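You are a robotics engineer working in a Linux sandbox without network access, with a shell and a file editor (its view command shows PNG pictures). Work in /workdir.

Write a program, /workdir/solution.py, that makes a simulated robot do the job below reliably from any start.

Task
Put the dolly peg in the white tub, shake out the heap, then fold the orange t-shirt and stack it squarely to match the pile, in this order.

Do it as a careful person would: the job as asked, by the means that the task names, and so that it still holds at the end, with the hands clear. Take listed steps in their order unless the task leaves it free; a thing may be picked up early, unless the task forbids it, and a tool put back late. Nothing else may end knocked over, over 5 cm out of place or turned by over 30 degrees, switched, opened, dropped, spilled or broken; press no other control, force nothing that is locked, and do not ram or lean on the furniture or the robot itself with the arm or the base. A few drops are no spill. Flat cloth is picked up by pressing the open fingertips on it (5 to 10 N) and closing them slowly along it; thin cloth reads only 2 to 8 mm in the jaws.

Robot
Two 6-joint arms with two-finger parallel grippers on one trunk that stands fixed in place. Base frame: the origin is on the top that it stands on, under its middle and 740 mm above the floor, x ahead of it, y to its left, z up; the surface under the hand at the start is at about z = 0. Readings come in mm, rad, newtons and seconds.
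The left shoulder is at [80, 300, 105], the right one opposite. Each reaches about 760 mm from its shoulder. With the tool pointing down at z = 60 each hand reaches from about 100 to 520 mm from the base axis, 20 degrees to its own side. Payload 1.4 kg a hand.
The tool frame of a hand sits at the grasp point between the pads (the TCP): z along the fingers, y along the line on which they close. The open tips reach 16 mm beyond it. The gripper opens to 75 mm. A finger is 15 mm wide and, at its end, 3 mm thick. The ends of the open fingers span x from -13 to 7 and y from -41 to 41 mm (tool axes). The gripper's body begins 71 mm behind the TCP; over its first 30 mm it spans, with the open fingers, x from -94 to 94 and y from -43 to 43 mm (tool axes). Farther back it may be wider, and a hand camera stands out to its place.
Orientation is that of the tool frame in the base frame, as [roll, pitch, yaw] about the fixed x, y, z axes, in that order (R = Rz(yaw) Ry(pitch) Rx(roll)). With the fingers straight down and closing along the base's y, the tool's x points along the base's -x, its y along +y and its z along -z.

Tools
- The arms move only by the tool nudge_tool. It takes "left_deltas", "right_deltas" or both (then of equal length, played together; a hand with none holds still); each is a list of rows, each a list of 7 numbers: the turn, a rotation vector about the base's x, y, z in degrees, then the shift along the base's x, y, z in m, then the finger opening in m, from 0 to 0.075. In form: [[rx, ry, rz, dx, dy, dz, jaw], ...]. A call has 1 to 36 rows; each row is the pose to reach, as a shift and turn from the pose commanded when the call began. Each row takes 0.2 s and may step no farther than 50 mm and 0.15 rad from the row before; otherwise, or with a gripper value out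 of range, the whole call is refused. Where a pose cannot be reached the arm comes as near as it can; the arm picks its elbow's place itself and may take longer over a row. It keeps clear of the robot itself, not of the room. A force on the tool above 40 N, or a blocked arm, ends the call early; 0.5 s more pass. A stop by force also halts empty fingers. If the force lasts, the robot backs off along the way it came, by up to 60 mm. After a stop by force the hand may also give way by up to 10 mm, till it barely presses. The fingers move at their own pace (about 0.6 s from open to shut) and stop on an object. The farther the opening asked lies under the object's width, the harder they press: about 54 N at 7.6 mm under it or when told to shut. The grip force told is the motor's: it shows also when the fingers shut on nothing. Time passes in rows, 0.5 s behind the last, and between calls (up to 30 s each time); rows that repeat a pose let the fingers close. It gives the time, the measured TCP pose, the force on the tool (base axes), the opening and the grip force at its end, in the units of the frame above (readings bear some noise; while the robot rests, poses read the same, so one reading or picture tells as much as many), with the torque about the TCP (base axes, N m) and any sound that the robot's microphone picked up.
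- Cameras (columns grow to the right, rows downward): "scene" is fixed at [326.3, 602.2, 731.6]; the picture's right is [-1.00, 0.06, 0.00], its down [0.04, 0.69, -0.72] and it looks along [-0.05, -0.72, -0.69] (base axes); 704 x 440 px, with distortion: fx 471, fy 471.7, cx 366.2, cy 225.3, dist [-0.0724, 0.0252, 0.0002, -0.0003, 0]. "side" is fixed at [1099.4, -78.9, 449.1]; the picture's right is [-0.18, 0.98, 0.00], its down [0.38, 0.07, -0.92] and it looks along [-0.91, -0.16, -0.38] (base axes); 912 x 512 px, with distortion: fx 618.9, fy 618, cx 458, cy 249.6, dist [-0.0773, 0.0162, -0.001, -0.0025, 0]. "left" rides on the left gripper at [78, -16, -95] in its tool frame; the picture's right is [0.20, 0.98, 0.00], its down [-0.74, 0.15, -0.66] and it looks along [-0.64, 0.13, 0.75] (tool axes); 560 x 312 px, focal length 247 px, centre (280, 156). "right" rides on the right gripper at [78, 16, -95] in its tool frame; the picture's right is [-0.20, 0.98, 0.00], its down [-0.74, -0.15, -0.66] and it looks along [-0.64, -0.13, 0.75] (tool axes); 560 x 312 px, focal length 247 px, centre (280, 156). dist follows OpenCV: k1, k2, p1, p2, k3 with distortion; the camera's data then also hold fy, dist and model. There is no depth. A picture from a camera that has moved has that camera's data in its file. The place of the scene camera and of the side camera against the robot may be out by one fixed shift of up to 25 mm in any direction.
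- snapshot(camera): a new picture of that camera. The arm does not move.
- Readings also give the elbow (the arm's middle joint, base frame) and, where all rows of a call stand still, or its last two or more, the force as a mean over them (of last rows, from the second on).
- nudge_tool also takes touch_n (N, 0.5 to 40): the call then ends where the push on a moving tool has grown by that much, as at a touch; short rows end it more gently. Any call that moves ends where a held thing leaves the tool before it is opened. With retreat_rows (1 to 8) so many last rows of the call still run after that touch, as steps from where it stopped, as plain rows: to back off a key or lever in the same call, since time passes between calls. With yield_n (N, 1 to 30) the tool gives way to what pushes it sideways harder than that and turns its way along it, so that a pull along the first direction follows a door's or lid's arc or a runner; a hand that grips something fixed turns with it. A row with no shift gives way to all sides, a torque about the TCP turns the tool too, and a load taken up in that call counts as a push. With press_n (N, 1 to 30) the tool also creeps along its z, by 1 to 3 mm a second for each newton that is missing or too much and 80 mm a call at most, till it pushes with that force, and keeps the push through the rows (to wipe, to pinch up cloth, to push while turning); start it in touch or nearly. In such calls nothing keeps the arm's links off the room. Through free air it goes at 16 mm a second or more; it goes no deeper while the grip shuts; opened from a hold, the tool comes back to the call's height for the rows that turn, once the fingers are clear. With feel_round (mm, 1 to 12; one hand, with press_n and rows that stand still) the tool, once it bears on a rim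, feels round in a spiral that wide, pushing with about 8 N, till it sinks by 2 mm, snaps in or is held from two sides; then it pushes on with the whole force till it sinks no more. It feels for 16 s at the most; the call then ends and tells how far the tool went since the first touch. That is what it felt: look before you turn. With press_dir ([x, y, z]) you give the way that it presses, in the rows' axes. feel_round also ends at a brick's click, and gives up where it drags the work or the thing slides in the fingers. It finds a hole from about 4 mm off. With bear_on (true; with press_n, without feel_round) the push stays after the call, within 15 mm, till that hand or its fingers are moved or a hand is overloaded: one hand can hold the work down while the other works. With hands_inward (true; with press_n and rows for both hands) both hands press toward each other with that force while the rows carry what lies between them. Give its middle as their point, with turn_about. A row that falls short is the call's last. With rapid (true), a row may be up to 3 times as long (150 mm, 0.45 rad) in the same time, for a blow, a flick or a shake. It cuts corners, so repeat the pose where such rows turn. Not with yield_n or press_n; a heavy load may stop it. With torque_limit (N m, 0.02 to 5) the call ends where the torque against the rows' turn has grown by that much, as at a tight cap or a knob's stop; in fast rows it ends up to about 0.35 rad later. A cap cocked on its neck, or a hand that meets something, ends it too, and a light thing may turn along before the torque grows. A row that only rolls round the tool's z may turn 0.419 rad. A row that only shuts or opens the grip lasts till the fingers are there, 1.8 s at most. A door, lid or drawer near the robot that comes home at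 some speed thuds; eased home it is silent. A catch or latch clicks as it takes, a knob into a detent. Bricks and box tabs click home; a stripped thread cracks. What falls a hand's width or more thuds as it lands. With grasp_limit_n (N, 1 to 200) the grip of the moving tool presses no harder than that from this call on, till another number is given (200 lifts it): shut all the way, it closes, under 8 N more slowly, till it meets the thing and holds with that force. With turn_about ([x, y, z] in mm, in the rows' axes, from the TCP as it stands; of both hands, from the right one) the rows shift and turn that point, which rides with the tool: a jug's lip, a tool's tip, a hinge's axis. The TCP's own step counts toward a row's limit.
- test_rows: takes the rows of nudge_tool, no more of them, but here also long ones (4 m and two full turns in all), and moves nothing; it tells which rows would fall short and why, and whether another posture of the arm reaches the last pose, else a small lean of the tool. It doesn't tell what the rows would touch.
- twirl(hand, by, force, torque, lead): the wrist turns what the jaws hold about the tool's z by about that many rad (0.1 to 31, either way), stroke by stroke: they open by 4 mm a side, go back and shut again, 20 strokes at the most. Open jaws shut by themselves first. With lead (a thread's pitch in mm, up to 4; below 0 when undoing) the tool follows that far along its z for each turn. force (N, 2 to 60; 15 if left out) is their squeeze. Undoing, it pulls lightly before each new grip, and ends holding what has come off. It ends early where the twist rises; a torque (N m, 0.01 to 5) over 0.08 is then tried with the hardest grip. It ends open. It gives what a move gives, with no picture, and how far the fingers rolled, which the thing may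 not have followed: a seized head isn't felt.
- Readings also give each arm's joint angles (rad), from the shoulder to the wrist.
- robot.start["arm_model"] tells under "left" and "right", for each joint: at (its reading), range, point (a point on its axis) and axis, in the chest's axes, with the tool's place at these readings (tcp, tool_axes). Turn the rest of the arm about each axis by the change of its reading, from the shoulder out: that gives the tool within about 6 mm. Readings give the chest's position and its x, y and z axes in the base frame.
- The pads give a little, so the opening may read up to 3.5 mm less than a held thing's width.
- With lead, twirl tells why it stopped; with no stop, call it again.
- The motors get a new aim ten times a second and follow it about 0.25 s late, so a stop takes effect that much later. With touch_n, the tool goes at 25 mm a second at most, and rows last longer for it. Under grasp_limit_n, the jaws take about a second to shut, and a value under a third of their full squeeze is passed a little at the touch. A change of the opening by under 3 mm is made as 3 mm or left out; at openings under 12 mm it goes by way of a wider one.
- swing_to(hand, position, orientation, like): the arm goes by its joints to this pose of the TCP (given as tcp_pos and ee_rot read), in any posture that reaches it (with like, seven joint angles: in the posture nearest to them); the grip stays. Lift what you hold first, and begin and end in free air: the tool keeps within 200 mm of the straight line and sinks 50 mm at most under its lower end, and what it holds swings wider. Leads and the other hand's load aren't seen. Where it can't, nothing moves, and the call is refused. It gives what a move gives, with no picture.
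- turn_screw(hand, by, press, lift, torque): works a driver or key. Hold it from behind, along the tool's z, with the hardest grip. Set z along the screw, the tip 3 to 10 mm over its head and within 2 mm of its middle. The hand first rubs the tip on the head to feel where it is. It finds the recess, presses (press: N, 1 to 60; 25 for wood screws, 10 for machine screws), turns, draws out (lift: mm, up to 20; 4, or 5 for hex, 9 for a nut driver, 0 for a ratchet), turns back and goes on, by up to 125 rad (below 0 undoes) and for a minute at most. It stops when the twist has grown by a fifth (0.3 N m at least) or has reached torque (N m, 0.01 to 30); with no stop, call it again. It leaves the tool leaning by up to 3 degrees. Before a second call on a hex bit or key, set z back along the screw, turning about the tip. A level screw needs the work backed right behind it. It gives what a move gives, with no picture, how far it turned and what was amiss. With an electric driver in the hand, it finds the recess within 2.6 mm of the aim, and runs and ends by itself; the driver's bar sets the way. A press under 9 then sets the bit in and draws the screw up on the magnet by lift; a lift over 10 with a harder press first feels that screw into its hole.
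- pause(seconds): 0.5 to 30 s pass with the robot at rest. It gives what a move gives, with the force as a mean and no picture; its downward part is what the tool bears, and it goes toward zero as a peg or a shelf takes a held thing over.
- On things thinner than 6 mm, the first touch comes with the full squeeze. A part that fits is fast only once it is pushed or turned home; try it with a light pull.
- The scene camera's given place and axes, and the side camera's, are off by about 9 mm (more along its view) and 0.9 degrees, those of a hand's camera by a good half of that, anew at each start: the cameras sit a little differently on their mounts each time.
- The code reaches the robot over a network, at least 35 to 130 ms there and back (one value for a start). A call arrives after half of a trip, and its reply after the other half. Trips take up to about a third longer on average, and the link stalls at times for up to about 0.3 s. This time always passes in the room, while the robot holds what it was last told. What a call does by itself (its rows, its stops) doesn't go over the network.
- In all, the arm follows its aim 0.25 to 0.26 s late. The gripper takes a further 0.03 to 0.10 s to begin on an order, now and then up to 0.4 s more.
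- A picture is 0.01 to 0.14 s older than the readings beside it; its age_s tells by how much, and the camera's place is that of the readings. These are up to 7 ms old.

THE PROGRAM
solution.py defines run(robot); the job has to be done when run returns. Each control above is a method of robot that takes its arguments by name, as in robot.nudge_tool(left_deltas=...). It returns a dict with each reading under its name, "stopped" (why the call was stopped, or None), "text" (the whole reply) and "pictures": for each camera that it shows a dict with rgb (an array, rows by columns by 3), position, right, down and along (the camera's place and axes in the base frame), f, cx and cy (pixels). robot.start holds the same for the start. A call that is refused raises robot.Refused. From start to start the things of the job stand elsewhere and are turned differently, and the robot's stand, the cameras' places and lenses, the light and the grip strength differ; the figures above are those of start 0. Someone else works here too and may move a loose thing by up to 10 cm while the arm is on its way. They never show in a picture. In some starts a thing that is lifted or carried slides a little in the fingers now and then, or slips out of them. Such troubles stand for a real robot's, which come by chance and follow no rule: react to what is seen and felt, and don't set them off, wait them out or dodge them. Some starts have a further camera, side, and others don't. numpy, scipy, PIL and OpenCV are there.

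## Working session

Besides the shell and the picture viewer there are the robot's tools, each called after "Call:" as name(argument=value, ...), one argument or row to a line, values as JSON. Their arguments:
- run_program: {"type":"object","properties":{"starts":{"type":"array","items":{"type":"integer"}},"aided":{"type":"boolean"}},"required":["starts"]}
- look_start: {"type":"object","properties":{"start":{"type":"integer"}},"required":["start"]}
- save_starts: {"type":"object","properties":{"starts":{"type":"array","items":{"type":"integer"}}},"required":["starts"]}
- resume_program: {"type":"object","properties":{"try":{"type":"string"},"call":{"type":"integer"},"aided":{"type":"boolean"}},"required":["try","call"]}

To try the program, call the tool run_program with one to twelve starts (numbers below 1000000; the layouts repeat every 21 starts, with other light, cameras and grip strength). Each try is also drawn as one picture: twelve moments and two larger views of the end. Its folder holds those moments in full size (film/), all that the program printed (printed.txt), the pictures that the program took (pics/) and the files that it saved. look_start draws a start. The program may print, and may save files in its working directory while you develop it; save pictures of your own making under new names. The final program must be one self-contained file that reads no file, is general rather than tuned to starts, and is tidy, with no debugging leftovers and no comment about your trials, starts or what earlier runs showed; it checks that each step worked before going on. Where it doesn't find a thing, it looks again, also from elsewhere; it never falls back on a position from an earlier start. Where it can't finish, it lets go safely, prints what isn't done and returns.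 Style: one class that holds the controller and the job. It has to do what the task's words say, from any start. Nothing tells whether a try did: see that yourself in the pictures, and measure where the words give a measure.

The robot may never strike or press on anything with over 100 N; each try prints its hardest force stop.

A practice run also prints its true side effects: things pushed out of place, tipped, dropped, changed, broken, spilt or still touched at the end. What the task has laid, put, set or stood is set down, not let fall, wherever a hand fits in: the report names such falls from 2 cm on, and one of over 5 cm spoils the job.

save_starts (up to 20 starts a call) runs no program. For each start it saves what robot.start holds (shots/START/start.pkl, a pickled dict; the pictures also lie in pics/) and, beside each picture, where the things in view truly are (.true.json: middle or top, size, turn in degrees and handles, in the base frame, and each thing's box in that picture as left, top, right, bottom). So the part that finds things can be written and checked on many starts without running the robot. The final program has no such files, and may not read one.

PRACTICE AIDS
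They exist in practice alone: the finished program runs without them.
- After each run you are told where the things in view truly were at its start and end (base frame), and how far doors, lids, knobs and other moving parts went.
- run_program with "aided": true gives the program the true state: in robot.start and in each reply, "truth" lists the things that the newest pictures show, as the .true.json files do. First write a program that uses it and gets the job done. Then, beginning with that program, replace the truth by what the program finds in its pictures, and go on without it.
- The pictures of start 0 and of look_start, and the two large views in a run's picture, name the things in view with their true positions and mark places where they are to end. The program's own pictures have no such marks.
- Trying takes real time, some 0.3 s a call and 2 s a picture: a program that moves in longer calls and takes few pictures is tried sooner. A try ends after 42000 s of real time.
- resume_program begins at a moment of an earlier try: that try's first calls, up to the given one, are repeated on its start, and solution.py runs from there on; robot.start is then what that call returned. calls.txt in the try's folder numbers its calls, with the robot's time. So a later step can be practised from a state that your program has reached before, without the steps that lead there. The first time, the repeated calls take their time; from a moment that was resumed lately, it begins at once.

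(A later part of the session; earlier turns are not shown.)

```bash
cd /workdir; cat src/50_cloth.py src/60_unfold.py
```

```text
    # ---- Handling cloth ----

    def cloth(self, views):
        """The outline of the orange shirt."""
        found = self.outlines(self.chart(views, ['orange'], 5.0), 4000)
        if not found:
            raise Mishap('the shirt does not show')
        return found[0]

    def look_at_shirt(self):
        """Views of the working area, from further places while the shirt does not show, and the shirt's outline."""
        views = self.survey()
        for spot in LOOKOUTS:
            try:
                return views, self.cloth(views)
            except Mishap:
                views += self.look_down(spot)
        raise RuntimeError('the shirt was not found')

    def spot(self, tip, out, offset, axes, play=80.0):
        """A grasp at an offset from a tip of the outline; out leads off the cloth, play lets the tip wander along its edge."""
        out = out / np.linalg.norm(out)
        return {'tip': np.array(tip, float), 'out': out, 'offset': offset - self.depth * out, 'axes': axes, 'play': play}

    def closing(self, hand, point, line):
        """Upright tool axes that close along a line, with the camera on the side that suits the arm."""
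        natural = self.heading(point - [BASE_X, SIDE[hand] * BASE_Y]) + PI - 0.45 * SIDE[hand]
        camera = self.heading(line) + PI / 2
        return self.tool(camera + PI * (np.cos(camera - natural) < 0))

    @staticmethod
    def leaning(axes, lean):
        """Tool axes tipped so that the fingers point toward a level vector, by its length in rad."""
        return Rotation.from_rotvec([lean[1], -lean[0], 0]).as_matrix() @ axes

    def fingertips(self, hand):
        point, axes = self.aim(hand)
        return point + TIP * axes[:, 2]

    def grasps(self, spots, height):
        return self.postures({h: np.append(s['tip'] + s['offset'], height) for h, s in spots.items()},
                             {h: s['axes'] for h, s in spots.items()}, level=True, ahead=TIP)

    def rim(self, view, height):
        """The points of the shirt's outline that a view shows."""
        chart = self.chart([view], ['orange'], height)
        return self.cells((chart > 0.5) & (cv2.dilate(np.uint8(chart <= 0.5), np.ones((3, 3))) > 0))

    def refind(self, hand, spot, height):
        """Finds the tip of a spot anew from close by; the flatter the camera looks at it, the less that counts."""
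        view = self.view(hand)
        sight = self.eye(view)[0] - np.append(spot['tip'], height)
        trust = np.interp(sight[2] / np.linalg.norm(sight), [0.5, 0.75], [0, 1])
        points = self.rim(view, height + 5) - spot['tip']
        points = points[np.linalg.norm(points, axis=1) < 50]
        if len(points) >= 10:
            score = points @ spot['out'] - (points @ spot['out'][::-1].dot(np.diag([-1, 1]))) ** 2 / spot['play']
            shift = points[score > score.max() - 1.5].mean(0)
            if np.linalg.norm(shift) < 1.6 * spot['play']:
                spot['tip'] = spot['tip'] + trust * shift
        elif trust > 0.5:
            raise Mishap('the cloth is not where it was seen')

    def pinch(self, spots, opening, height=0.0):
        """Presses open fingertips on the cloth, closes them along it and lifts it a little."""
        def raised(by):
            return self.shifted(dict.fromkeys(spots, by * UP), grasps)

        def pressed(postures):
            return {h: q + self.load(h, q, -PINCH * UP) for h, q in postures.items()}

        grasps = self.grasps(spots, height)
        high, low = raised(130), raised(55)
        self.move({h: [high[h], low[h]] for h in spots}, dict.fromkeys(spots, 75.0), step=70, hold=2)
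        for hand, spot in spots.items():
            if 'out' in spot:
                self.refind(hand, spot, height)
        grasps = self.grasps(spots, height)
        self.move(raised(35), dict.fromkeys(spots, opening), rows=2, hold=1)
        legs = raised(16), raised(8), raised(3), pressed(raised(3))
        self.move({h: [leg[h] for leg in legs] for h in spots}, step=22, hold=1)
        for _ in range(3):
            self.move(pressed(self.shifted({h: (self.place(h) - self.forward(h, grasps[h])[0]) * UP for h in spots}, grasps)))
            try:
                self.move({h: self.goal[h] for h in spots}, dict.fromkeys(spots, 0.0), rows=3, hold=1)
                return self.carry(raised(25))
            except Mishap:
                if not self.state['stopped'] or max(self.jaw[h] for h in spots) == 0:
                    raise
        raise Mishap('the cloth keeps leaving the fingers')

    def carry(self, ways, step=45.0, hold=0):
        """Moves hands that hold cloth; high over the table, a move that is cut short is taken up again once."""
        try:
            self.move(ways, step=step, hold=hold)
        except Mishap:
            if not all(self.holds(h) and self.place(h)[2] > 120 for h in ways):
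                raise
            ways = {h: np.reshape(way, (-1, 6)) for h, way in ways.items()}
            nearest = sum(np.linalg.norm(way - self.joints(h), axis=1) for h, way in ways.items()).argmin()
            self.move({h: way[nearest:] for h, way in ways.items()}, step=30, hold=hold)
        if not all(self.holds(h) for h in ways):
            raise Mishap('the cloth is not in the fingers')

    def holds(self, hand):
        return self.jaw[hand] == 0 and self.width(hand) > 0.4

    def course(self, waypoints, axes=None):
        """Postures that take the fingertips through waypoints (each a point for every hand).

        The tools keep near to the axes, which are given once or for each waypoint, else near to their present ones.
        """
        near, ways = self.goal, {h: [] for h in waypoints[0]}
        axes = axes or self.axes()
        for points, wanted in zip(waypoints, axes if isinstance(axes, list) else [axes] * len(waypoints)):
            near = self.postures(points, wanted, near=near, ahead=TIP)
            for hand in ways:
                ways[hand].append(near[hand])
        return ways

    def release(self, opening=45.0, away=None):
        """Lets go of cloth that the hands have brought down, and leaves it upward or by a level shift for each."""
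        away = away or dict.fromkeys(HANDS, np.zeros(2))
        self.move({h: self.goal[h] for h in away}, dict.fromkeys(away, opening), hold=1)
        low, high = (self.shifted({h: np.append(part * away[h], z) for h in away}) for part, z in ((0.7, 10), (1, 65)))
        self.move({h: [low[h], high[h]] for h in away})

    def pair(self, x, z, span, y=MIDDLE, turn=0.0):
        """Points for the two hands, a span apart round a middle, side by side unless they are turned."""
        return {h: np.append([x, y] + SIDE[h] * span / 2 * self.unit(PI / 2 + turn), z) for h in HANDS}

    def axes(self):
        return {h: self.aim(h)[1] for h in HANDS}

    def facing(self, lean, turn=0.0, inside=False):
        """Tools side by side that lean toward each other, with the cameras outside or the left one inside."""
        return {'left': self.tool(turn - PI / 2, -lean) if inside else self.tool(turn + PI / 2, lean),
                'right': self.tool(turn - PI / 2, lean)}

    def stretch(self):
        """Draws the hands apart until the cloth between them is taut; gives their distance."""
        for _ in range(16):
            span = self.place('left')[1] - self.place('right')[1]
            if self.aim('left')[0][1] - self.aim('right')[0][1] > span + 15:
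                break
            self.carry(self.shifted({h: np.array([0, 13.0 * SIDE[h], 0]) for h in HANDS}))
        return span

    def shake(self):
        high = {h: self.goal[h] for h in HANDS}
        low = self.shifted(dict.fromkeys(HANDS, np.array([-30.0, 0, -70])))
        self.carry({h: [low[h], low[h], high[h], high[h]] * 2 for h in HANDS}, step=140)

    # ---- Shaking out and spreading ----

    def tip_spot(self, hand, tip, centre):
        out = (tip - centre) / np.linalg.norm(tip - centre)
        return self.spot(tip, out, -16 * out, self.closing(hand, tip, out[::-1] * [-1, 1]))

    def take_tips(self, left, right):
        self.pinch({'left': self.tip_spot('left', left, right), 'right': self.tip_spot('right', right, left)}, 40.0)

    def take_heap(self, outline, anew):
        """Takes the cloth by its two farthest tips or, anew, by one of them and the tip that stands out between.

        Where they lie close, one is first drawn away.
        """
        hull = cv2.convexHull(outline)[:, 0].astype(float)
        apart = np.linalg.norm(hull[:, None] - hull, axis=-1)
        tips = hull[list(np.unravel_index(apart.argmax(), apart.shape))]
        if anew:
            apex = hull[abs((hull - tips[0]) @ self.unit(self.heading(tips[1] - tips[0]) + PI / 2)).argmax()]
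            tips = [apex, max(tips, key=lambda p: np.linalg.norm(p - apex))]
        left, right = sorted(tips, key=lambda p: -p[1] - 0.3 * p[0])
        if np.linalg.norm(left - right) > 350 or anew:
            return self.take_tips(left, right)
        (first, tip), (second, tail) = [('left', left), ('right', right)][::1 if left[1] + right[1] < 0 else -1]
        self.move({second: PARK}, step=90)
        self.pinch({first: self.tip_spot(first, tip, tail)}, 40.0)
        tip = tail + 390 * self.unit(self.heading(DRAW_TO[first] - tail))
        self.carry(self.course([{first: np.append(tip, 50)}]))
        self.move({second: SURVEY[1][second]}, step=90, hold=3)
        outline = self.cloth([self.view(second)])
        tail = outline[np.linalg.norm(outline - tip, axis=1).argmax()]
        self.pinch({second: self.tip_spot(second, tail, tip)}, 40.0)

    def hang(self, height, span, inside=False):
        """Holds the cloth up, draws it taut from a span between the hands and shakes it; gives their distance."""
        left, right = (self.fingertips(h) for h in HANDS)
        first, turn = np.linalg.norm((left - right)[:2]), self.wrap(self.heading(left - right) - PI / 2)
        way, axes = [], []
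        if max(left[2], right[2]) < 100:
            way, axes = [{h: self.fingertips(h) + 100 * UP for h in HANDS}], [self.axes()]
        for part in np.linspace(0, 1, 2 + int(abs(turn) / 0.5))[1:]:
            x, y, z, wide = (1 - part) * np.r_[(left + right)[:2] / 2, 150, first] + part * np.array([330, MIDDLE, height, span])
            way.append(self.pair(x, z, wide, y, (1 - part) * turn))
            axes.append(self.facing(0.3, (1 - part) * turn, inside))
        self.carry(self.course(way, axes), step=70)
        span = self.stretch()
        self.shake()
        return span

    def unwind(self, upper, span):
        """Shakes the cloth as it hangs from one hand, so that what is wound round its held edge falls open."""
        lower = HANDS[upper == 'left']
        below = np.array([350, 30 + SIDE[lower] * 0.28 * span, 490 - 0.75 * span])
        ways = self.course([{upper: np.array([x, 30 + SIDE[upper] * 0.17 * span, z]), lower: below}
                            for x, z in ((385, 490), (315, 400))], self.facing(0.3))
        self.carry({h: way[0] for h, way in ways.items()}, step=70)
        self.carry({h: [low, low, high, high] * 2 for h, (high, low) in ways.items()}, step=140)

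    def shake_out(self):
        """Shakes the held cloth and lays it down, drawing it toward the robot; gives how wide it has opened."""
        span = self.hang(425, np.linalg.norm(self.place('left') - self.place('right')))
        for hand in HANDS:
            self.unwind(hand, span)
        self.carry(self.course([self.pair(330, 425, span - 10)], self.facing(0.3)), step=70)
        self.shake()
        way = ((530, 320), (510, 250), (390, 120), (265, 20), (215, 5))
        self.carry(self.course([self.pair(x, z, span, 15) for x, z in way], self.facing(0.3)))
        self.release()
        return span

    def find_hem(self, outline):
        """The corners of the hem where it lies flat (left, right, as seen from the neck), or None."""
        if cv2.contourArea(outline) < 80000:
            return None
        points = outline.astype(float)
        corners = [int(np.linalg.norm(points - c, axis=1).argmin()) for c in cv2.approxPolyDP(outline, 5, True)[:, 0]]
        best, least = None, 1.0
        for first in corners:
            ring = np.roll(points, -first, 0) - points[first]
            for last in (np.array(corners) - first) % len(points):
                width = np.linalg.norm(ring[last])
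                if not (270 < width < 345 and 45 < last < len(ring) - 90):
                    continue
                along = ring[last] / width
                inward = np.array([along[1], -along[0]])
                sides = np.array([ring[-45], ring[last + 45] - ring[last]])
                sides /= np.linalg.norm(sides, axis=1)[:, None]
                fault = (abs(ring[:last] @ inward).max() / 28) ** 2 + ((1 - sides @ inward) / 0.3).sum()
                if fault < least:
                    best, least = (points[first], points[first] + ring[last]), fault
        return best

    @staticmethod
    def corners(outline, out):
        """The corners (left, right, looking outward) of the end of an outline to which out leads."""
        left = out[::-1] * [-1, 1]
        return [outline[(outline @ (out + side * left)).argmax()].astype(float) for side in (1, -1)]

    def face_up(self, views, outline):
        """Whether the star on the shirt's front shows."""
        stars = [self.inside(outline, 30) & (self.chart([view], ['pale'], 5.0) > 0.5) for view in views]
        return max(star.sum() for star in stars) * CELL ** 2 > 700

    def take_hem(self, corners):
        """Takes the hem's corners (left, right, looking outward), with the hands facing each other."""
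        left = (corners[0] - corners[1]) / np.linalg.norm(corners[0] - corners[1])
        out, sides = left[::-1] * [1, -1], [(corners[0], left), (corners[1], -left)]
        sides = sides if left @ [0.6, 1] > 0 else sides[::-1]
        axes = self.facing(0.25, self.heading(sides[0][1]) - PI / 2)
        self.pinch({hand: self.spot(tip, side + out, -14 * out - 13 * side, axes[hand])
                    for hand, (tip, side) in zip(HANDS, sides)}, 30.0)

    def spread(self, sideways):
        """Shakes the shirt by its hem and lays it down, drawing it toward the robot or to the right; gives that way.

        Taken up again from the side, the shirt has changed hands and so comes to lie on its other face.
        """
        span = self.hang(455, 250.0)
        if sideways:
            way = ((360, 50, 445, 0.5), (375, 60, 430, 1.0), (380, 85, 390, 1.45), (375, 115, 290, 1.5),
                   (360, 100, 200, 1.5), (350, 20, 105, 1.5), (345, -40, 30, 1.5), (345, -65, 8, 1.5))
        else:
            way = ((515, 85, 455, 0), (622, 85, 425, 0), (608, 85, 370, 0), (480, 75, 245, 0), (340, 60, 115, 0),
                   (230, 48, 30, 0), (182, MIDDLE, 8, 0))
        self.carry(self.course([self.pair(x, z, span, y, turn) for x, y, z, turn in way],
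                               [self.facing(0.3, turn) for *_, turn in way]))
        self.release()
        return self.unit(PI + way[-1][3])

    def put_down(self):
        """After a mishap: lays down what the hands still hold, from one hand across the table, and lets go."""
        held = [h for h in HANDS if self.holds(h)]
        try:
            if len(held) == 1 and self.place(held[0])[2] > 130:
                self.move({HANDS[held[0] == 'left']: PARK}, step=90)
                way = ((0, 400), (0, 260), (150, 90), (230, 8))
                self.move(self.course([{held[0]: np.array([370, y, z])} for y, z in way], self.facing(0.3)), step=45)
            elif held:
                spots = {h: self.tips(h)[:2] for h in held}
                self.move(self.course([{h: np.append(spot, self.level(spot) + 12) for h, spot in spots.items()}]), step=35)
            self.release()
        except Mishap:
            self.set_jaws(dict.fromkeys(HANDS, 45.0))

    def flatten(self):
        """Shakes the shirt out and spreads it until it lies flat on its back with the neck far; gives its frame.

        After each miss it grasps deeper, and at last elsewhere.
        """
        shakes, spreads, misses, anew = 0, 0, 0, False
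        for _ in range(20):
            try:
                views, outline = self.look_at_shirt()
                neck_far = self.drawn is not None and self.drawn[0] < -0.7
                face_down = neck_far and not self.face_up(views, outline)
                shirt = neck_far and self.measure(views, outline)
                if shirt:
                    return shirt
                hem = self.find_hem(outline) if self.drawn is None else self.corners(outline, self.drawn)
                if spreads < 5 and hem and 240 < np.linalg.norm(hem[0] - hem[1]) < 350:
                    spreads, self.depth = spreads + 1, 3.0 * (spreads % 3)
                    self.take_hem(hem)
                    self.drawn = None
                    self.drawn = self.spread(face_down)
                else:
                    self.drawn, spreads, self.depth = None, 0, 18.0 * (misses % 4)
                    self.take_heap(outline, anew)
                    span, shakes = self.shake_out(), shakes + 1
                    anew = not anew and (span > 450 or shakes % 3 == 0)
                misses = 0
            except Mishap:
                misses += 1
                anew ^= misses % 4 == 0
                self.put_down()
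        raise RuntimeError('the shirt did not come to lie flat')
```

```bash
cd /workdir; cat src/70_fold.py src/80_pile.py src/90_job.py
```

```text
    # ---- Folding ----

    def measure(self, views, outline):
        """The frame of a shirt that lies flat, face up and with its neck far, or None.

        It holds the middle of the star, the star's axes (left, ahead) and where the body's sides lie along the first.
        """
        pale = np.nan_to_num(self.chart(views, ['white', 'pale'], 8.0)) * self.inside(cv2.convexHull(outline), 0)
        for star in self.outlines(pale, 3200)[:1]:
            cells = self.cells(self.inside(star, 0))
            middle = cells.mean(0)
            turn = np.angle((((cells - middle) @ [1, 1j]) ** 5).sum()) / 5
            axes = np.array([self.unit(turn + PI / 2), self.unit(turn)])
            u, v = axes @ (outline - middle).T
            if 130 < v.max() < 210 and v.min() < -190 and cv2.contourArea(outline) > 118000:
                sides = [np.median(u[(abs(v + 80) < 35) & (side * u > 0)]) for side in (1, -1)]
                if 280 < sides[0] - sides[1] < 340:
                    return {'star': middle, 'axes': axes, 'sides': sides, 'outline': outline}
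        return None

    def side(self, outline, out):
        """The middle of the straight side of an outline to which out leads, and the direction square to that side."""
        left = out[::-1] * [-1, 1]
        u, v = outline @ left, outline @ out
        stations = np.linspace(u.min(), u.max(), 24)[3:-3]
        reach = np.array([v[abs(u - s) < 4].max() for s in stations])
        slope = np.median((reach[9:] - reach[:9]) / (stations[9:] - stations[:9]))
        middle = stations.mean() * left + np.median(reach - slope * (stations - stations.mean())) * out
        return middle, (out - slope * left) / np.hypot(1, slope)

    @staticmethod
    def crossing(outline, point, along):
        """Where a line enters and leaves an outline; the end to which it leads comes first."""
        v = ((outline - point) @ along)[abs((outline - point) @ (along[::-1] * [-1, 1])) < 3]
        if len(v) < 2:
            raise Mishap('the shirt does not lie as it should')
        return point + v.max() * along, point + v.min() * along

    def take_line(self, ends, axes, inward):
        """Takes the ends (for the left hand, for the right) of a line across the shirt; gives the span that keeps it taut."""
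        out = (ends[0] - ends[1]) / np.linalg.norm(ends[0] - ends[1])
        self.pinch({h: self.spot(end, SIDE[h] * out, -inward * SIDE[h] * out, axes[h], 8.0) for h, end in zip(HANDS, ends)}, 42.0)
        return np.linalg.norm(self.fingertips('left') - self.fingertips('right')) + 6

    def halve(self, shirt):
        """Hangs the shirt from the line across its middle and lays it down on its lower half, collar to the left."""
        left, ahead = shirt['axes']
        middle = shirt['star'] - BELOW_STAR * ahead
        ends = [end if abs((end - middle) @ left) < abs(side) + 12 else middle + side * left
                for end, side in zip(self.crossing(shirt['outline'], middle, left), shirt['sides'])]
        span = self.take_line(ends, self.facing(0.25, self.heading(ahead)), 22.0)
        self.drawn = None
        way = ((370, 45, 120, 0), (370, 45, 270, 0), (360, 70, 270, 0.5), (350, 120, 270, 1.0), (335, 200, 265, 1.5))
        self.carry(self.course([self.pair(x, z, span, y, turn) for x, y, z, turn in way],
                               [self.facing(0.3, turn) for *_, turn in way]), hold=2)
        way = ((335, 240, 225), (340, 190, 175), (346, 115, 145), (352, 50, 80), (356, 0, 35), (360, -40, 8))
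        self.carry(self.course([self.pair(x, z, span, y, 1.55) for x, y, z in way], self.facing(0.3, 1.55)), step=35)
        self.release(40.0)

    def lies_halved(self, outline):
        shirt = self.box(outline)
        return (370 < shirt['length'] < 480 and 200 < shirt['width'] < 275 and abs(np.sin(shirt['along'])) < 0.35
                and cv2.contourArea(outline) > 62000)

    def take_side(self, outline):
        """Takes the halved shirt by the ends of the line on which its near side is to be folded; gives the span."""
        middle, out = self.side(outline, self.unit(-PI / 2))
        turn = self.heading(-out) - PI / 2
        centre = np.mean(self.crossing(outline, middle - 30 * out, self.unit(turn)), 0)
        ends = self.crossing(outline, centre - PANEL / 2 * self.unit(turn), -out)
        return self.take_line(ends, self.facing(0.3, turn), 26.0)

    def lay_on(self, outline, pile):
        """Lets the halved shirt down on the pile, to and fro, so that both its sides come to lie under its middle."""
        span, turn = self.take_side(outline), pile['along'] - PI / 2
        x, y = np.mean([self.fingertips(h)[:2] for h in HANDS], 0)
        way = [self.pair(x + ahead, z, span, y - aside) for ahead, aside, z in ((30, 0, 110), (85, 0, 270), (95, 25, 375))]
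        self.carry(self.course(way, self.facing(0.3)))
        near, far = 14.5 - PANEL / 2, 22.5 + PANEL / 2
        way = ((far - 165, PANEL + 165), (far - 80, PANEL + 72), (far - 10, PANEL + 15), (far, PANEL), (far - 60, PANEL - 36),
               (near + 68, 70), (near + 33, 45), (near, 22))
        centre = pile['centre'] - 6 * self.unit(pile['along'])
        way = [(*(centre + ahead * self.unit(turn)), PILE + z) for ahead, z in way]
        ways = self.course([self.pair(x, z, span, y, turn) for x, y, z in way], self.facing(0.3, turn))
        self.carry({h: way[0] for h, way in ways.items()}, hold=3)
        self.carry({h: way[1:] for h, way in ways.items()}, step=30, hold=1)
        self.settle(HANDS)
        self.release(36.0)

    # ---- The pile ----

    def find_pile(self, views, collar=None):
        """The pile, bare or with the shirt on it, and the heading of its collar: near to a given one, else away from its star."""
        for colours, height in ((['blue'], PILE), (['blue', 'orange'], PILE + PACKET)):
            for outline in self.outlines(self.chart(views, colours, height - 8), 15000):
                pile = {**self.box(outline), 'height': height}
                if 200 < pile['length'] < 320 and 165 < pile['width'] < 270:
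                    if collar is None:
                        star = self.inside(cv2.convexHull(outline), 14) & (self.chart(views, ['white'], PILE) > 0.5)
                        if star.sum() < 50 or height > PILE:
                            continue
                        collar = self.heading(pile['centre'] - self.cells(star).mean(0))
                    return {**pile, 'along': collar + self.wrap(4 * (pile['along'] - collar)) / 4}
        return None

    def look_at_pile(self, pile):
        """Finds the pile anew, allowing for how the shirt on it shifts its outline."""
        self.blocks['pile'] = pile
        self.withdraw()
        self.travel({'left': PARK})
        pile = self.search('pile', lambda views: self.find_pile(views, pile['along']), pile['centre'])
        bulge = self.bulge * np.exp(1j * pile['along'])
        self.blocks['pile'] = {**pile, 'centre': pile['centre'] - [bulge.real, bulge.imag]}
        return self.blocks['pile']

    def plan_drag(self, pile, goal):
        """The way of a fingertip on the pile's top that draws it toward a goal, following like a trailer.

        Points in the plane are complex numbers here.
        """
        step = complex(*(goal['centre'] - pile['centre']))
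        step *= min(1, STROKE / abs(step)) / 4
        a, b = np.mgrid[-1:1:21j, -1:1:21j].reshape(2, -1)
        grip = a * (pile['length'] / 2 - 48) + 1j * b * (pile['width'] / 2 - 38)
        turn, way = np.full(len(grip), pile['along']), []
        for count in range(5):
            arm = grip * np.exp(1j * turn)
            way.append(complex(*pile['centre']) + count * step + arm)
            turn = turn + (count < 4) * (arm.conj() * step).imag / GYRATION ** 2
        over = abs(way[0] - complex(BASE_X, -BASE_Y)) - REACH
        cost = (90 * abs(self.wrap(turn - goal['along'])) + 3 * np.maximum(abs(a), abs(b)) ** 4 + 0.02 * abs(grip)
                + 5 * np.maximum(over, 0) + 0.3 * np.maximum(over + 60, 0))
        way = np.array(way)[:, cost.argmin()]
        return np.c_[way.real, way.imag]

    def drag(self, pile, goal):
        """Draws the pile one stroke toward a goal, with the shut fingers pressed steeply on its top; gives how far they went."""
        way, height = self.plan_drag(pile, goal), pile['height'] - 4
        axes = self.euler('ZYZ', self.heading(way[0] - [BASE_X, -BASE_Y]), PI / 2 + 1.1, 1.9)

        def at(point, above=0.0):
            return self.posture('right', np.append(point, height + above), axes, ahead=TIP, floor=20.0)

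        on, force = [at(point) for point in way], PRESS * np.append(0.5 * self.unit(self.heading(way[-1] - way[0])), -1)
        self.move({'right': [at(way[0], 110), at(way[0], 40)]}, {'right': 0.0}, step=90, hold=1)
        self.move({'right': [at(way[0], 12), on[0], on[0] + self.load('right', on[0], -PRESS * UP)]}, step=16, hold=1)
        if abs(self.tips('right')[2] - height) > 20:
            raise Mishap('the fingers have come down on something else')
        self.move({'right': [q + self.load('right', q, force) for q in on]}, step=14, hold=1)
        self.move({'right': [on[-1], at(way[-1], 25)]})
        return way[-1] - way[0]

    def plan_shove(self, pile, goal):
        """The way of a fingertip on the pile's near side that steers it toward a goal, and that side's inward heading."""
        rest, half = goal['centre'] - pile['centre'], goal['width'] / 2 - 8
        count = int(np.linalg.norm(rest) / SHOVE) + 1

        def misses(x):
            length, twists = x[0], x[0] * x[1:] / CURVE
            headings = pile['along'] - PI / 2 + twists.cumsum() - twists / 2
            return np.r_[length * self.unit(headings).sum(1) - rest,
                         75 * self.wrap(pile['along'] + twists.sum() - goal['along']), 5 * x[1:]]

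        bounds = np.r_[8, -np.ones(count)], np.r_[1.1 * SHOVE, np.ones(count)]
        length, steer = least_squares(misses, np.mean(bounds, 0), bounds=bounds).x[:2]
        twist, aside = length * steer / CURVE, -SHOVE_GYRATION ** 2 * steer / CURVE
        inward = pile['along'] + twist / 2 - PI / 2
        gone = np.r_[-STANDOFF, -40, -24, np.linspace(0, length, 2 + int(length / 30))]
        part = np.maximum(gone, 0) / length
        turn = pile['along'] + part * twist
        way = np.outer(length * self.unit(inward), part) + aside * self.unit(turn)
        return pile['centre'] + (way + (half - np.minimum(gone, 0)) * self.unit(turn + PI / 2)).T, inward

    def shove(self, pile, goal):
        """Pushes the lowest shirt one stroke toward a goal, in short moves that each make up for what the last has missed.

        The fingertips first feel for the table and then keep just off it. The left hand pushes as far as it reaches,
        since the right one would wedge on the table so near to its shoulder. Gives how far they went.
        """
        way, inward = self.plan_shove(pile, goal)
        hand = HANDS[int(np.linalg.norm(way[-1] - [BASE_X, BASE_Y]) > 690)]
        axes, miss = self.euler('ZYZ', inward - 0.3 * (hand == 'left'), PI / 2 + 0.7, 1.63 * SIDE[hand]), np.zeros(3)

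        def at(point):
            return self.posture(hand, point, axes, ahead=TIP, floor=16.0)

        if hand == 'left':
            self.travel({'right': PARK})
        self.travel({hand: at(np.append(way[0], 160))}, {hand: 0.0})
        self.move({hand: [at(np.append(way[0], z)) for z in (90, 35)]}, hold=1)
        q = at(np.append(way[0], 9))
        self.move({hand: [q, q + self.load(hand, q, -7 * UP)]}, step=12, hold=1)
        table = self.tips(hand)[2]
        if table > 16:
            raise Mishap('the fingers have come down on something else')
        self.move({hand: at(np.append(way[0] - 6 * self.unit(inward), table + 15))}, hold=1)
        for point in np.c_[way[1:], np.full(len(way) - 1, table + 7.5)]:
            self.move({hand: at(point + miss)}, step=12)
            miss = np.clip(miss + (point - self.tips(hand)) * [0.8, 0.8, 0.6], -15, 15)
        self.move({hand: at(point + np.append(-28 * self.unit(inward), 14))})
        return way[-1] - way[3]

    def stroke(self, move, goal):
        """Makes one stroke on the pile, and looks where it has got to."""
        pile = self.blocks.pop('pile')
        try:
            pile = {**pile, 'centre': pile['centre'] + move(pile, goal)}
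        except Mishap:
            pass
        self.look_at_pile(pile)

    def fetch_pile(self, goal):
        """Draws the pile to where both hands reach over it."""
        self.look_at_pile(self.blocks['pile'])
        for _ in range(9):
            if np.linalg.norm(goal['centre'] - self.blocks['pile']['centre']) < 24:
                return self.blocks['pile']
            self.stroke(self.drag, goal)
        raise RuntimeError('the pile could not be brought within reach')

    def return_pile(self):
        """Pushes the pile back to its place."""
        home, bare = self.homes['pile'], self.blocks['pile']
        bulge = complex(*(self.look_at_pile(bare)['centre'] - bare['centre'])) * np.exp(-1j * bare['along'])
        if abs(bulge) < 30:
            self.bulge, self.blocks['pile']['centre'] = bulge, bare['centre']
        for count in range(13):
            pile = self.blocks['pile']
            if (home['centre'] - pile['centre']) @ self.unit(pile['along'] - PI / 2) < max(14, 4 * count - 8):
                self.bulge = 0
                return
            self.stroke(self.shove, home)
        raise RuntimeError('the pile could not be pushed back')

    # ---- The job ----

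    def fold(self):
        """Flattens the shirt and halves it, until that has worked; after a miss, it grasps a little deeper."""
        for depth in (0.0, 6.0, 10.0, 0.0):
            shirt, self.depth = self.flatten(), depth
            try:
                self.halve(shirt)
                if self.lies_halved(self.look_at_shirt()[1]):
                    return
            except Mishap:
                self.put_down()
        raise RuntimeError('the shirt could not be halved')

    def on_pile(self, pile):
        """The outline of the shirt as seen from above the pile, in the pile's axes (along, across); empty if none is on it."""
        self.travel({'left': PARK})
        found = self.outlines(self.chart(self.look_down(pile['centre']), ['orange'], PILE + PACKET + 4), 1500)
        axes = np.array([self.unit(pile['along']), self.unit(pile['along'] + PI / 2)])
        return np.float32([(outline - pile['centre']) @ axes.T for outline in found][:1]).reshape(-1, 2)

    def misfit(self, pile):
        """How far an edge of the shirt lies from that of the pile, at the most; infinite if the shirt is not square."""
        outline = self.on_pile(pile)
        if not len(outline) or cv2.contourArea(cv2.convexHull(outline)) < 0.8 * np.ptp(outline, axis=0).prod():
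            return np.inf
        return abs(np.array([outline.max(0), -outline.min(0)]) - [pile['length'] / 2, pile['width'] / 2]).max()

    def stack(self, pile):
        """Lets the halved shirt down on the pile; tells whether it then lies squarely."""
        for depth in (0.0, 6.0, 10.0):
            outline, self.depth = self.look_at_shirt()[1], depth
            if not self.lies_halved(outline):
                break
            try:
                self.lay_on(outline, pile)
                return self.misfit(pile) < 25
            except Mishap:
                self.put_down()
        return False

    def unstack(self, pile):
        """Lifts whatever part of the shirt lies on the pile, and lays the shirt out beside it."""
        top = cv2.boxPoints((pile['centre'], (pile['length'], pile['width']), np.degrees(pile['along'])))
        for _ in range(4):
            self.travel({'left': PARK})
            covered = self.inside(top, 6) & (self.chart(self.look_down(pile['centre']), ['orange'], PILE + 8) > 0.5)
            depth = cv2.distanceTransform(np.uint8(covered), cv2.DIST_L2, 3) * CELL
            if depth.max() < 8:
                return
            spot = self.cells(depth == depth.max())[0]
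            try:
                self.pinch({'right': {'tip': spot, 'offset': 0, 'axes': self.facing(0.1)['right']}}, 28.0, PILE + 8)
                self.carry(self.course([{'right': np.append(spot, z)} for z in (200, 430)]))
            except Mishap:
                pass
            self.put_down()
        raise RuntimeError('the shirt could not be taken off the pile')

    def fold_and_stack(self):
        """Folds the shirt onto the pile, which is brought near past the tub; begins anew where it does not lie squarely."""
        self.homes['pile'] = self.look_at_pile(self.search('pile', self.find_pile))
        for spare in (2, 1, 0):
            self.fold()
            self.travel({'left': PARK})
            self.carry_tub(TUB_ASIDE)
            pile = self.fetch_pile(PILE_NEAR)
            if self.stack(pile):
                return
            if spare:
                self.unstack(pile)
                self.return_pile()
        raise RuntimeError('the shirt does not lie squarely on the pile')

    def put_back(self):
        """Brings the pile and then the tub back to their places."""
        if 'pile' in self.homes:
            self.return_pile()
            self.carry_tub(self.homes['tub'])
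            pile, home = self.blocks['pile'], self.homes['pile']
            if np.linalg.norm(pile['centre'] - home['centre']) > 50 or abs(self.wrap(pile['along'] - home['along'])) > PI / 6:
                raise RuntimeError('the pile has come to stand beside its place')
        self.travel(dict.fromkeys(HANDS, PARK))

    def run(self):
        """Does the job; where a step cannot be finished, lets go, tidies up and tells what is not done."""
        steps = [('calibrate the arms', self.calibrate), ('put the peg in the tub', self.put_peg_in_tub),
                 ('shake out, fold and stack the shirt', self.fold_and_stack)]
        for number, (name, step) in enumerate(steps):
            if not self.attempt(step):
                print('Not done:', '; '.join(name for name, _ in steps[number:]))
                break
        if not self.attempt(self.put_back):
            print('Not done: put the pile and the tub back in their places')

    def attempt(self, step):
        try:
            step()
            return True
        except Exception as error:
            print('Stopped:', error)
        try:
            self.put_down()
            self.withdraw()
        except (RuntimeError, self.robot.Refused):
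            pass
        return False


def run(robot):
    Job(robot).run()
```

```bash
cd /workdir; cat dev/x058.py; cat dev/full.py; cat dev/base.py; cat dev/ed.py; cat solution.py; cat queue.txt
```

```text
from full import *
import full
class X(D):
    def spot(s,tip,out,offset,axes,play=80.0):
        if getattr(s,'in_side',False) and out[1]<-0.5: offset=offset*s.P['k']/26
        return D.spot(s,tip,out,offset,axes,play)
    def lay_on(s,outline,pile):
        s.log('LAY',I(pile['centre']),round(np.degrees(pile['along'])),I([pile['length'],pile['width']]))
        s.in_side=True
        try: span0, turn = s.take_side(outline)-6, pile['along'] - PI / 2
        finally: s.in_side=False
        seq=s.P['seq']; span=span0+seq[0][0]; PANEL=base.PANEL
        x, y = np.mean([s.fingertips(h)[:2] for h in HANDS], 0)
        way = [s.pair(x + ahead, z, span, y - aside) for ahead, aside, z in ((30, 0, 110), (85, 0, 270), (95, 25, 375))]
        s.carry(s.course(way, s.facing(0.3)))
        near, far = 14.5 - PANEL / 2, 22.5 + PANEL / 2
        centre = pile['centre'] - 6 * s.unit(pile['along']) - (s.P['k']-26)/2*-1*s.unit(pile['along'])
        def course(way,span):
            way = [(*(centre + ahead * s.unit(turn)), PILE + z) for ahead, z in way]
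            return s.course([s.pair(x, z, span, y, turn) for x, y, z in way], s.facing(0.3, turn))
        for i,(extra,drag) in enumerate(seq):
            span=span0+extra
            if i: Job.carry(s,course(((near+40,70),(near+70,200),(far-165,PANEL+165)),span))
            first=((far - 165, PANEL + 165), (far - 80, PANEL + 72), (far - 10, PANEL + 15), (far, PANEL)) if not drag else ((far-200,PANEL+165),(far-190,PANEL+45),(far-120,PANEL),(far-50,PANEL),(far+15,PANEL),(far-10,PANEL-8))
            ways=course(first+((far - 60, PANEL - 36),(near + 68, 70), (near + 33, 45), (near, 22)),span)
            s.log('VARIANT',i,extra,drag)
            s.carry({h: way[0] for h, way in ways.items()}, hold=3)
            s.carry({h: way[1:] for h, way in ways.items()}, step=30, hold=1)
            s.tell(f'var {i} {extra} {drag} {s.n}')
        s.settle(HANDS); s.release(36.0); s.withdraw(); s.tell('laid')
    def fold_and_stack(s):
        s.homes['pile'] = s.look_at_pile(s.search('pile', s.find_pile))
        s.fold(); s.travel({'left': PARK}); s.carry_tub(TUB_ASIDE); pile = s.fetch_pile(PILE_NEAR)
        s.stack(pile)
        if s.P.get('redo'):
            s.log('REDO'); s.unstack(pile); s.return_pile(); s.P['cap']=time.time()-s.t0+3000; s.flatten(); print('flat again')
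        s.homes={}
def run(robot):
    j=X(robot); j.P=variant(); j.log('P',j.P)
    j.run(); j.tell('end'); j.store()
import sys,traceback; sys.path.insert(0,'/workdir/dev')
import base
from base import *
class D(Dev):
    def lay_on(s,o,p):
        s.log('LAY',I(p['centre']),round(np.degrees(p['along'])),I([p['length'],p['width']])); Job.lay_on(s,o,p); s.withdraw(); s.tell('laid')
    def on_pile(s,p):
        o=Job.on_pile(s,p)
        if len(o): s.log('PACKET',s.n,I(o.min(0)),I(o.max(0)),round(float(cv2.contourArea(cv2.convexHull(o))/np.ptp(o,axis=0).prod()),2))
        return o
    def misfit(s,p):
        m=Job.misfit(s,p); s.log('MISFIT',m); print('misfit %.0f'%m); return m
    def lies_halved(s,o):
        r=Job.lies_halved(s,o); b=s.box(o); s.log('HALVED',r,I([b['length'],b['width'],np.degrees(b['along']),cv2.contourArea(o)])); return r
    def release(s,*a,**k):
        s.log('RELEASE',s.n,sys._getframe(1).f_code.co_name); s.snap('scene'); Job.release(s,*a,**k)
    def hang(s,*a):
        r=Job.hang(s,*a); s.log('HUNG',s.n,sys._getframe(1).f_code.co_name,round(r)); return r
    def carry(s,*a,**k):
        Job.carry(s,*a,**k)
        if sys._getframe(1).f_code.co_name=='lay_on': s.snap('scene'); s.log('SHOT',s.n,'lay_on')
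    def survey(s):
        if time.time()-s.t0>s.P.get('cap',6000): s.homes={}; raise RuntimeError('dev time')
        v=Job.survey(s); s.log('LOOK',s.n,sys._getframe(2).f_code.co_name); s.snap('side'); s.shirt(); return v
    def measure(s,v,o):
        m=Job.measure(s,v,o); s.log('MEASURE',m and (I(m['star']),m['axes'][1],I(m['sides'])),cv2.contourArea(o)); return m
    def carry_tub(s,g):
        s.log('TUB',I(g['centre']))
        try: Job.carry_tub(s,g)
        finally: s.tell('tub')
    def fold(s):
        h=s.homes['pile']; s.log('HOME',I(h['centre']),round(np.degrees(h['along'])),I([h['length'],h['width']])); Job.fold(s)
    def stroke(s,move,g):
        p=s.blocks['pile']; s.log('STROKE',move.__name__,'pile',I(p['centre']),round(np.degrees(p['along'])),I([p['length'],p['width']]))
        def m(*a):
            try: return move(*a)
            except Mishap as e: s.log('FAILED',e); print(s.n,e); raise
        try: return Job.stroke(s,m,g)
        finally: s.tell()
    def attempt(s,step):
        def f():
            try: step()
            except Exception: s.log(traceback.format_exc()); raise
        return Job.attempt(s,f)
def run(robot):
    j=D(robot); j.P=variant(); j.log('P',j.P)
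    for k,v in j.P.items():
        if k.isupper(): setattr(base,k,v)
    j.run(); j.tell('end'); j.store()
"""development wrapper: builds Job from src/, logs, stores state for resuming"""
import sys,glob,os,time,pickle,copy
sys.path.insert(0,'/workdir/dev')
SRC=''.join(open(f).read() for f in sorted(glob.glob('/workdir/src/*.py')))
exec(compile(SRC,'job','exec'))
np.set_printoptions(precision=2,suppress=True,linewidth=200)
def I(v): return '('+','.join(str(int(round(float(a)))) for a in v)+')'
def V(*a): return np.array(a,float)
def startno(): return int(os.getcwd().split('start')[-1].split('_')[0])
def P(f): return pickle.load(open(f,'rb'))
class Tap:
    """counts and logs the robot's calls"""
    def __init__(s,robot,job): s.r=robot; s.job=job; s.start=robot.start; s.Refused=robot.Refused
    def __getattr__(s,name):
        def call(**kw):
            j=s.job; r=getattr(s.r,name)(**kw); j.n+=1; j.truth=r.get('truth') or j.truth
            if name!='nudge_tool': j.store()
            if name=='snapshot':
                c=kw['camera']; pic=dict(r['pictures'][c]); cv2.imwrite(f'p{j.n:03d}_{c}.png',pic['rgb'][...,::-1])
                pic.update(balance=j.balance.get(c),arms=[j.balls(h,j.joints(h)) for h in HANDS],cam=c,truth=r.get('truth'),error=copy.deepcopy(j.error),reading={h:j.reading(h) for h in HANDS},jaw={h:j.width(h) for h in HANDS}); pickle.dump(pic,open(f'p{j.n:03d}_{c}.pkl','wb'))
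            elif name!='nudge_tool': j.log(f'[{j.n}] {name}',r['text'][:200].replace('\n',' '))
            return r
        return call
class Dev(Job):
    SKIP=('robot','state','out','t0','hist','truth')
    def __init__(s,robot,resume=None):
        s.n=0; s.truth=robot.start.get('truth'); s.t0=time.time(); s.out=open('log.txt','w',buffering=1); s.hist={}; s.fresh=False
        Job.__init__(s,Tap(robot,s))
        if resume:
            s.__dict__.update(P(f'/workdir/runs/{resume[0]}/st{resume[1]:03d}.pkl'))
            s.n=resume[1]
    def store(s):
        d={k:v for k,v in s.__dict__.items() if k not in s.SKIP and k!='SKIP'}; pickle.dump(d,open(f'st{s.n:03d}.pkl','wb'))
    def log(s,*a): print(*a,file=s.out)
    def send(s,commands,jaws,**o):
        try: Job.send(s,commands,jaws,**o)
        finally: s.note(commands); s.store()
    def note(s,commands):
        r=s.state; f=sys._getframe(2); names=[]
        while f and len(names)<2:
            if f.f_code.co_name not in('move','<dictcomp>','run','g','carry'): names.append(f.f_code.co_name)
            if f.f_code.co_name=='run': break
            f=f.f_back
        txt=f"[{s.n}] {'<'.join(names)} t={r['time_s']:.0f}/{time.time()-s.t0:.0f} {r['stopped'] or ''}"
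        for h in commands: txt+=f" |{h[0]} {I(Job.tips(s,h) if 'shove' in names or 'drag' in names else s.place(h))} e{I(s.place(h)-s.aim(h)[0])} F{I(r[h+'_contact_force'])} w={r[h+'_grip_width']}"
        s.log(txt)
        for l in r['text'].split('\n'):
            if not l.startswith(('left_','right_','time_s','chest','left joints','right joints')): s.log('     >',l)
        with open('dyn.pkl','ab') as o: pickle.dump((s.n,{h:(s.command[h],s.reading(h),r[h+'_contact_force'],r[h+'_wrist_torque'],s.lead[h]) for h in commands}),o)
    def refind(s,h,spot,z):
        t=spot['tip'].copy()
        try: Job.refind(s,h,spot,z)
        finally: s.log('    refind',h,I(t),I(spot['tip']-t))
    def tell(s,what=''):
        T={}
        for c in ('scene','side'):
            s.snap(c); T.update({t['name']:t for t in s.truth or []})
        s.log('TRUE',what,*[f"{n.split()[1]} {I(t['centre'][:2])} {t['yaw']:.0f}" for n,t in T.items() if n.startswith(('folded','white tub'))],*[f"orange {' '.join(map(I,t['corners']))} neck {I(t['neck'])} own {' '.join(map(I,t['own_corners']))} top {t['top_z']}" for n,t in T.items() if n.startswith('orange')])
    def put_down(s): s.log('MISHAP',sys.exc_info()[1]); print(s.n,sys.exc_info()[1]); Job.put_down(s)
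    def watch(s,*names):
        for name in names:
            def g(*a,name=name,f=getattr(s,name),**k):
                try: return f(*a,**k)
                finally: s.log('    after',name); s.snap('scene'); s.shirt()
            setattr(s,name,g); s.SKIP=s.SKIP+(name,)
    def snap(s,*cams):
        for c in cams:
            try: s.robot.snapshot(camera=c)
            except s.robot.Refused: pass
    def shirt(s):
        for t in (s.truth or []):
            if t['name'].startswith('orange'): s.log('    own',*map(I,t['own_corners']),'neck',I(t['neck']),'open',t['lies_open'],'top',t['top_z'],'box',*map(I,t['corners'])); return t
def offline(run,call=None):
    j=Job.__new__(Job); f=sorted(glob.glob(f'/workdir/runs/{run}/st*.pkl'))[-1] if call is None else f'/workdir/runs/{run}/st{call:03d}.pkl'
    j.__dict__.update(P(f)); j.log=print; return j
def asview(f):
    p=P(f); h=p['cam']; return {'hand':h,'rgb':cv2.GaussianBlur(p['rgb'].astype(np.float32),(0,0),0.7)*np.float32(p.get('balance',1)),'reading':p['reading'][h],'shut':p['jaw'][h]<1,'truth':p['truth'],'arms':p.get('arms',[])}
def variant():
    """takes the next entry of /workdir/queue.txt"""
    import fcntl
    with open('/workdir/queue.txt','r+') as f:
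        fcntl.flock(f,fcntl.LOCK_EX); l=f.read().strip().split('\n'); f.seek(0); f.truncate(); f.write('\n'.join(l[1:])+'\n')
    print(l[0]); return eval('dict('+l[0]+')')
def sub(f,a,b):
    f=f if f.startswith(('/','dev','sol')) else '/workdir/src/'+[g for g in sorted(__import__('os').listdir('/workdir/src')) if g.startswith(f)][0]
    s=open(f).read(); assert s.count(a)==1,(f,s.count(a),a); open(f,'w').write(s.replace(a,b))
def method(f,name,text):
    """replaces (or appends) a method"""
    import re,os
    f='/workdir/src/'+[g for g in sorted(os.listdir('/workdir/src')) if g.startswith(f)][0]
    s=open(f).read(); m=re.search(r'(    @staticmethod\n)?    def '+name+r'\(.*?(?=\n    (def |@|# -)|\Z)',s,re.S)
    text=text.strip('\n')+'\n' if text else ''
    s=s[:m.start()]+text+s[m.end()+(0 if text else 1):] if m else s+'\n'+text
    open(f,'w').write(s)
import sys; sys.path.insert(0,'/workdir/dev')
from x058 import run
```

```bash
cd /workdir; ls runs | grep -E '^05[78]' | tr '\n' ' '; for d in runs/057_start* runs/058_start*; do echo; echo -n "$d: "; grep -E 'pinch<take_line|lay_on' $d/log.txt | grep '^\[' | awk '/lay_on/{c++} {l[NR]=$0; if(c==1&&!n){n=NR}} END{for(i=n-2;i<=n+1;i++)print l[i]}' | grep -o 'w=[0-9.]*' | tr '\n' ' '; done; echo; grep -n -E 'LAY' -A16 runs/058_start74/log.txt | cut -c1-220 | head -40
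```

```text
057_start43 057_start44 057_start45 057_start46 057_start48 057_start49 057_start50 057_start55 057_start56 057_start58 057_start61 057_start62 058_start64 058_start65 058_start66 058_start68 058_start71 058_start72 058_start73 058_start74 058_start75 058_start77 058_start80 058_start82 
runs/057_start43: w=6.1 w=4.2 w=6.0 w=4.2 w=5.8 w=4.2 w=5.8 w=4.1 
runs/057_start44: w=5.0 w=4.3 w=4.9 w=4.1 w=4.8 w=2.9 w=4.8 w=2.9 
runs/057_start45: w=5.2 w=4.7 w=4.9 w=4.4 w=4.7 w=2.9 w=4.7 w=2.9 
runs/057_start46: w=6.2 w=5.3 w=5.6 w=5.3 w=5.6 w=5.0 w=5.6 w=4.7 
runs/057_start48: w=3.9 w=3.6 w=3.9 w=3.6 w=3.9 w=3.6 w=3.8 w=3.5 
runs/057_start49: w=6.1 w=1.8 w=4.5 w=1.8 w=4.2 w=1.8 w=4.2 w=1.8 
runs/057_start50: w=4.8 w=4.5 w=4.8 w=4.2 w=4.8 w=4.0 w=4.8 w=4.0 
runs/057_start55: w=5.7 w=6.5 w=5.5 w=6.3 w=5.5 w=6.1 w=3.8 w=4.6 
runs/057_start56: w=4.8 w=4.6 w=4.8 w=2.9 w=4.6 w=2.6 w=4.3 w=2.6 
runs/057_start58: w=5.1 w=4.1 w=5.1 w=4.1 w=5.1 w=3.7 w=4.8 w=3.7 
runs/057_start61: w=6.1 w=4.2 w=5.9 w=2.3 w=5.5 w=2.3 w=5.5 w=2.3 
runs/057_start62: w=5.3 w=4.5 w=5.1 w=4.5 w=5.0 w=4.2 w=5.0 w=4.2 
runs/058_start64: 
runs/058_start65: 
runs/058_start66: w=6.2 w=3.1 w=6.2 w=3.1 w=6.1 w=2.9 w=6.0 w=2.9 
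runs/058_start68: 
runs/058_start71: w=4.2 w=4.5 w=4.2 w=3.9 w=3.9 w=3.9 w=3.9 w=3.6 
runs/058_start72: w=6.1 w=4.6 w=6.1 w=4.6 w=4.9 w=4.6 w=4.9 w=4.3 
runs/058_start73: w=5.0 w=5.2 w=5.0 w=5.0 w=5.0 w=5.0 w=5.0 w=4.8 
runs/058_start74: w=4.5 w=3.8 w=2.8 w=3.8 w=2.8 w=3.8 w=2.8 w=3.5 
runs/058_start75: w=3.9 w=3.2 w=3.7 w=3.2 w=3.7 w=3.1 w=3.7 w=3.1 
runs/058_start77: w=3.9 w=4.0 w=3.9 w=3.9 w=3.7 w=3.9 w=3.7 w=3.9 
runs/058_start80: w=4.9 w=3.4 w=4.9 w=3.2 w=4.8 w=3.2 w=4.7 w=3.2 
runs/058_start82: w=6.5 w=4.8 w=6.3 w=4.8 w=6.1 w=4.6 w=6.1 w=4.6 
248:LAY (428,-177) 103 (223,185)
249-[320] pinch<take_line t=440/3321  |l (269,139,68) e(0,2,-2) F(0,0,1) w=74.5 |r (278,-38,66) e(2,-1,-4) F(1,-1,2) w=74.9
250-    refind left (269,156) (0,6)
251-    refind right (277,-56) (1,7)
252-[323] pinch<take_line t=442/3323  |l (270,145,49) e(1,2,-1) F(0,-1,1) w=42.0 |r (280,-30,47) e(3,0,-2) F(2,0,3) w=41.6
253-[324] pinch<take_line t=443/3342  |l (268,146,20) e(8,-5,11) F(1,0,12) w=42.0 |r (277,-32,22) e(8,10,18) F(2,0,13) w=42.0
254-[325] pinch<take_line t=444/3357  |l (268,146,20) e(8,-5,10) F(-3,0,9) w=42.0 |r (278,-32,24) e(9,11,15) F(-1,-2,5) w=41.6
255-[326] pinch<take_line t=451/3504  |l (273,147,21) e(12,-5,10) F(1,-2,6) w=4.5 |r (276,-33,24) e(8,9,15) F(0,-1,3) w=3.8
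256-[327] pinch<take_line t=452/3533  |l (270,145,38) e(0,2,-2) F(-1,-1,-2) w=2.8 |r (276,-30,36) e(-1,-1,-3) F(0,0,-3) w=3.8
257-[328] lay_on<stack t=455/3594  |l (357,128,386) e(-3,-4,0) F(-2,2,-5) w=2.8 |r (356,-67,383) e(-5,3,-2) F(0,1,-1) w=3.8
258-SHOT 329 lay_on
259-VARIANT 0 24 0
260-[330] lay_on<stack t=459/3655  |l (351,-98,393) e(1,-6,-1) F(0,1,-2) w=2.8 |r (383,-281,396) e(-4,6,-2) F(2,2,3) w=3.5
261-SHOT 331 lay_on
262-[332] lay_on<stack t=464/3759  |l (339,-113,72) e(5,-7,-7) F(5,-8,2) w=2.8 |r (380,-291,77) e(2,4,-1) F(4,1,2) w=3.5
263-SHOT 333 lay_on
264-TRUE var 0 24 0 333 blue (441,-178) 13 white (445,-175) 11 tub (238,-344) -90 orange (404,-317,50) (575,-306,36) (520,-85,49) (344,-99,45) neck (422,-88,43) own (521,-294,20) (501,-321,2) (400,-190,42) (422,-155,58) 
```

```bash
cd /workdir; ls runs/058_start68 | grep -E '^p.*pkl' | tr '\n' ' '; tail -30 runs/058_start68/log.txt | cut -c1-200; nproc; free -g | head -2; df -h /workdir | tail -1
```

```text
p003_left.pkl p004_right.pkl p006_left.pkl p007_right.pkl p009_left.pkl p010_right.pkl p012_left.pkl p013_right.pkl p015_left.pkl p016_right.pkl p018_left.pkl p019_right.pkl p021_left.pkl p022_right.pkl p024_right.pkl p026_right.pkl p028_right.pkl p030_right.pkl p032_right.pkl p034_right.pkl p036_right.pkl p038_right.pkl p041_right.pkl p050_right.pkl p052_right.pkl p061_right.pkl p063_right.pkl p065_right.pkl p067_right.pkl p069_right.pkl p071_right.pkl p073_right.pkl p075_right.pkl p077_right.pkl p079_right.pkl p081_right.pkl p083_right.pkl p085_right.pkl p087_right.pkl p089_right.pkl p091_right.pkl p093_right.pkl p095_right.pkl p097_right.pkl p099_right.pkl p100_scene.pkl p104_scene.pkl p105_side.pkl [72] travel<look_down t=75/95  |r (609,-291,222) e(2,-1,1) F(-5,1,-3) w=0.0
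[74] travel<look_down t=77/97  |r (480,-230,193) e(-1,-2,-7) F(5,-1,0) w=0.0
[76] travel<look_down t=79/99  |r (558,-289,216) e(2,1,-4) F(1,1,-1) w=0.0
[78] travel<look_down t=81/101  |r (428,-234,198) e(-3,1,-5) F(4,-2,1) w=0.0
[80] travel<look_down t=83/104  |r (557,-74,221) e(-3,3,1) F(-7,-1,-3) w=0.0
[82] travel<look_down t=85/106  |r (417,-71,193) e(-2,-1,-8) F(5,0,1) w=0.0
[84] travel<look_down t=88/109  |r (701,-312,229) e(-4,-8,5) F(-7,1,-3) w=0.0
[86] travel<look_down t=89/111  |r (581,-240,183) e(-5,0,-7) F(-8,3,-3) w=0.0
[88] travel<look_down t=92/113  |r (694,-97,234) e(-1,5,7) F(-9,-3,-3) w=0.0
[90] travel<look_down t=94/116  |r (563,-84,199) e(0,-1,10) F(1,0,2) w=0.0
[92] travel<look_down t=96/118  |r (394,-275,214) e(1,-3,1) F(1,-1,1) w=0.0
[94] travel<look_down t=98/121  |r (249,-218,170) e(-6,2,-3) F(2,0,2) w=0.0
[96] travel<look_down t=100/123  |r (359,-35,220) e(-1,2,0) F(-4,-1,-3) w=0.0
[98] travel<look_down t=103/125  |r (230,-77,202) e(-4,-2,-1) F(2,2,1) w=0.0
Traceback (most recent call last):
  File "/workdir/dev/full.py", line 42, in f
    try: step()
         ~~~~^^
  File "/workdir/dev/x058.py", line 32, in fold_and_stack
    s.homes['pile'] = s.look_at_pile(s.search('pile', s.find_pile))
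                                     ~~~~~~~~^^^^^^^^^^^^^^^^^^^^^
  File "job", line 648, in search
RuntimeError: the pile was not found

MISHAP None
RELEASE 99 put_down
[101] release<release t=104/128  |l (321,241,365) e(-8,-4,5) F(0,0,-1) w=44.7 |r (229,-77,202) e(-4,-2,-1) F(1,0,1) w=44.7
[102] release<release t=106/130  |l (334,246,420) e(4,1,-4) F(0,-1,-3) w=44.7 |r (232,-76,269) e(-2,-1,1) F(-2,0,-3) w=44.7
[103] travel<put_back t=108/132  |l (228,369,339) e(-5,-4,3) F(0,1,-4) w=44.7 |r (228,-368,338) e(-5,5,2) F(0,0,-2) w=44.7
TRUE end orange (210,-301,2) (354,-133,4) (306,-102,3) (137,-251,8) neck (232,-287,5) own (250,-124,1) (259,-196,1) (156,-252,1) (331,-148,1) top 111.0
2
               total        used        free      shared  buff/cache   available
Mem:               3           0           3           0           0           3
/dev/vda        252G   38G   45G  46% /
```

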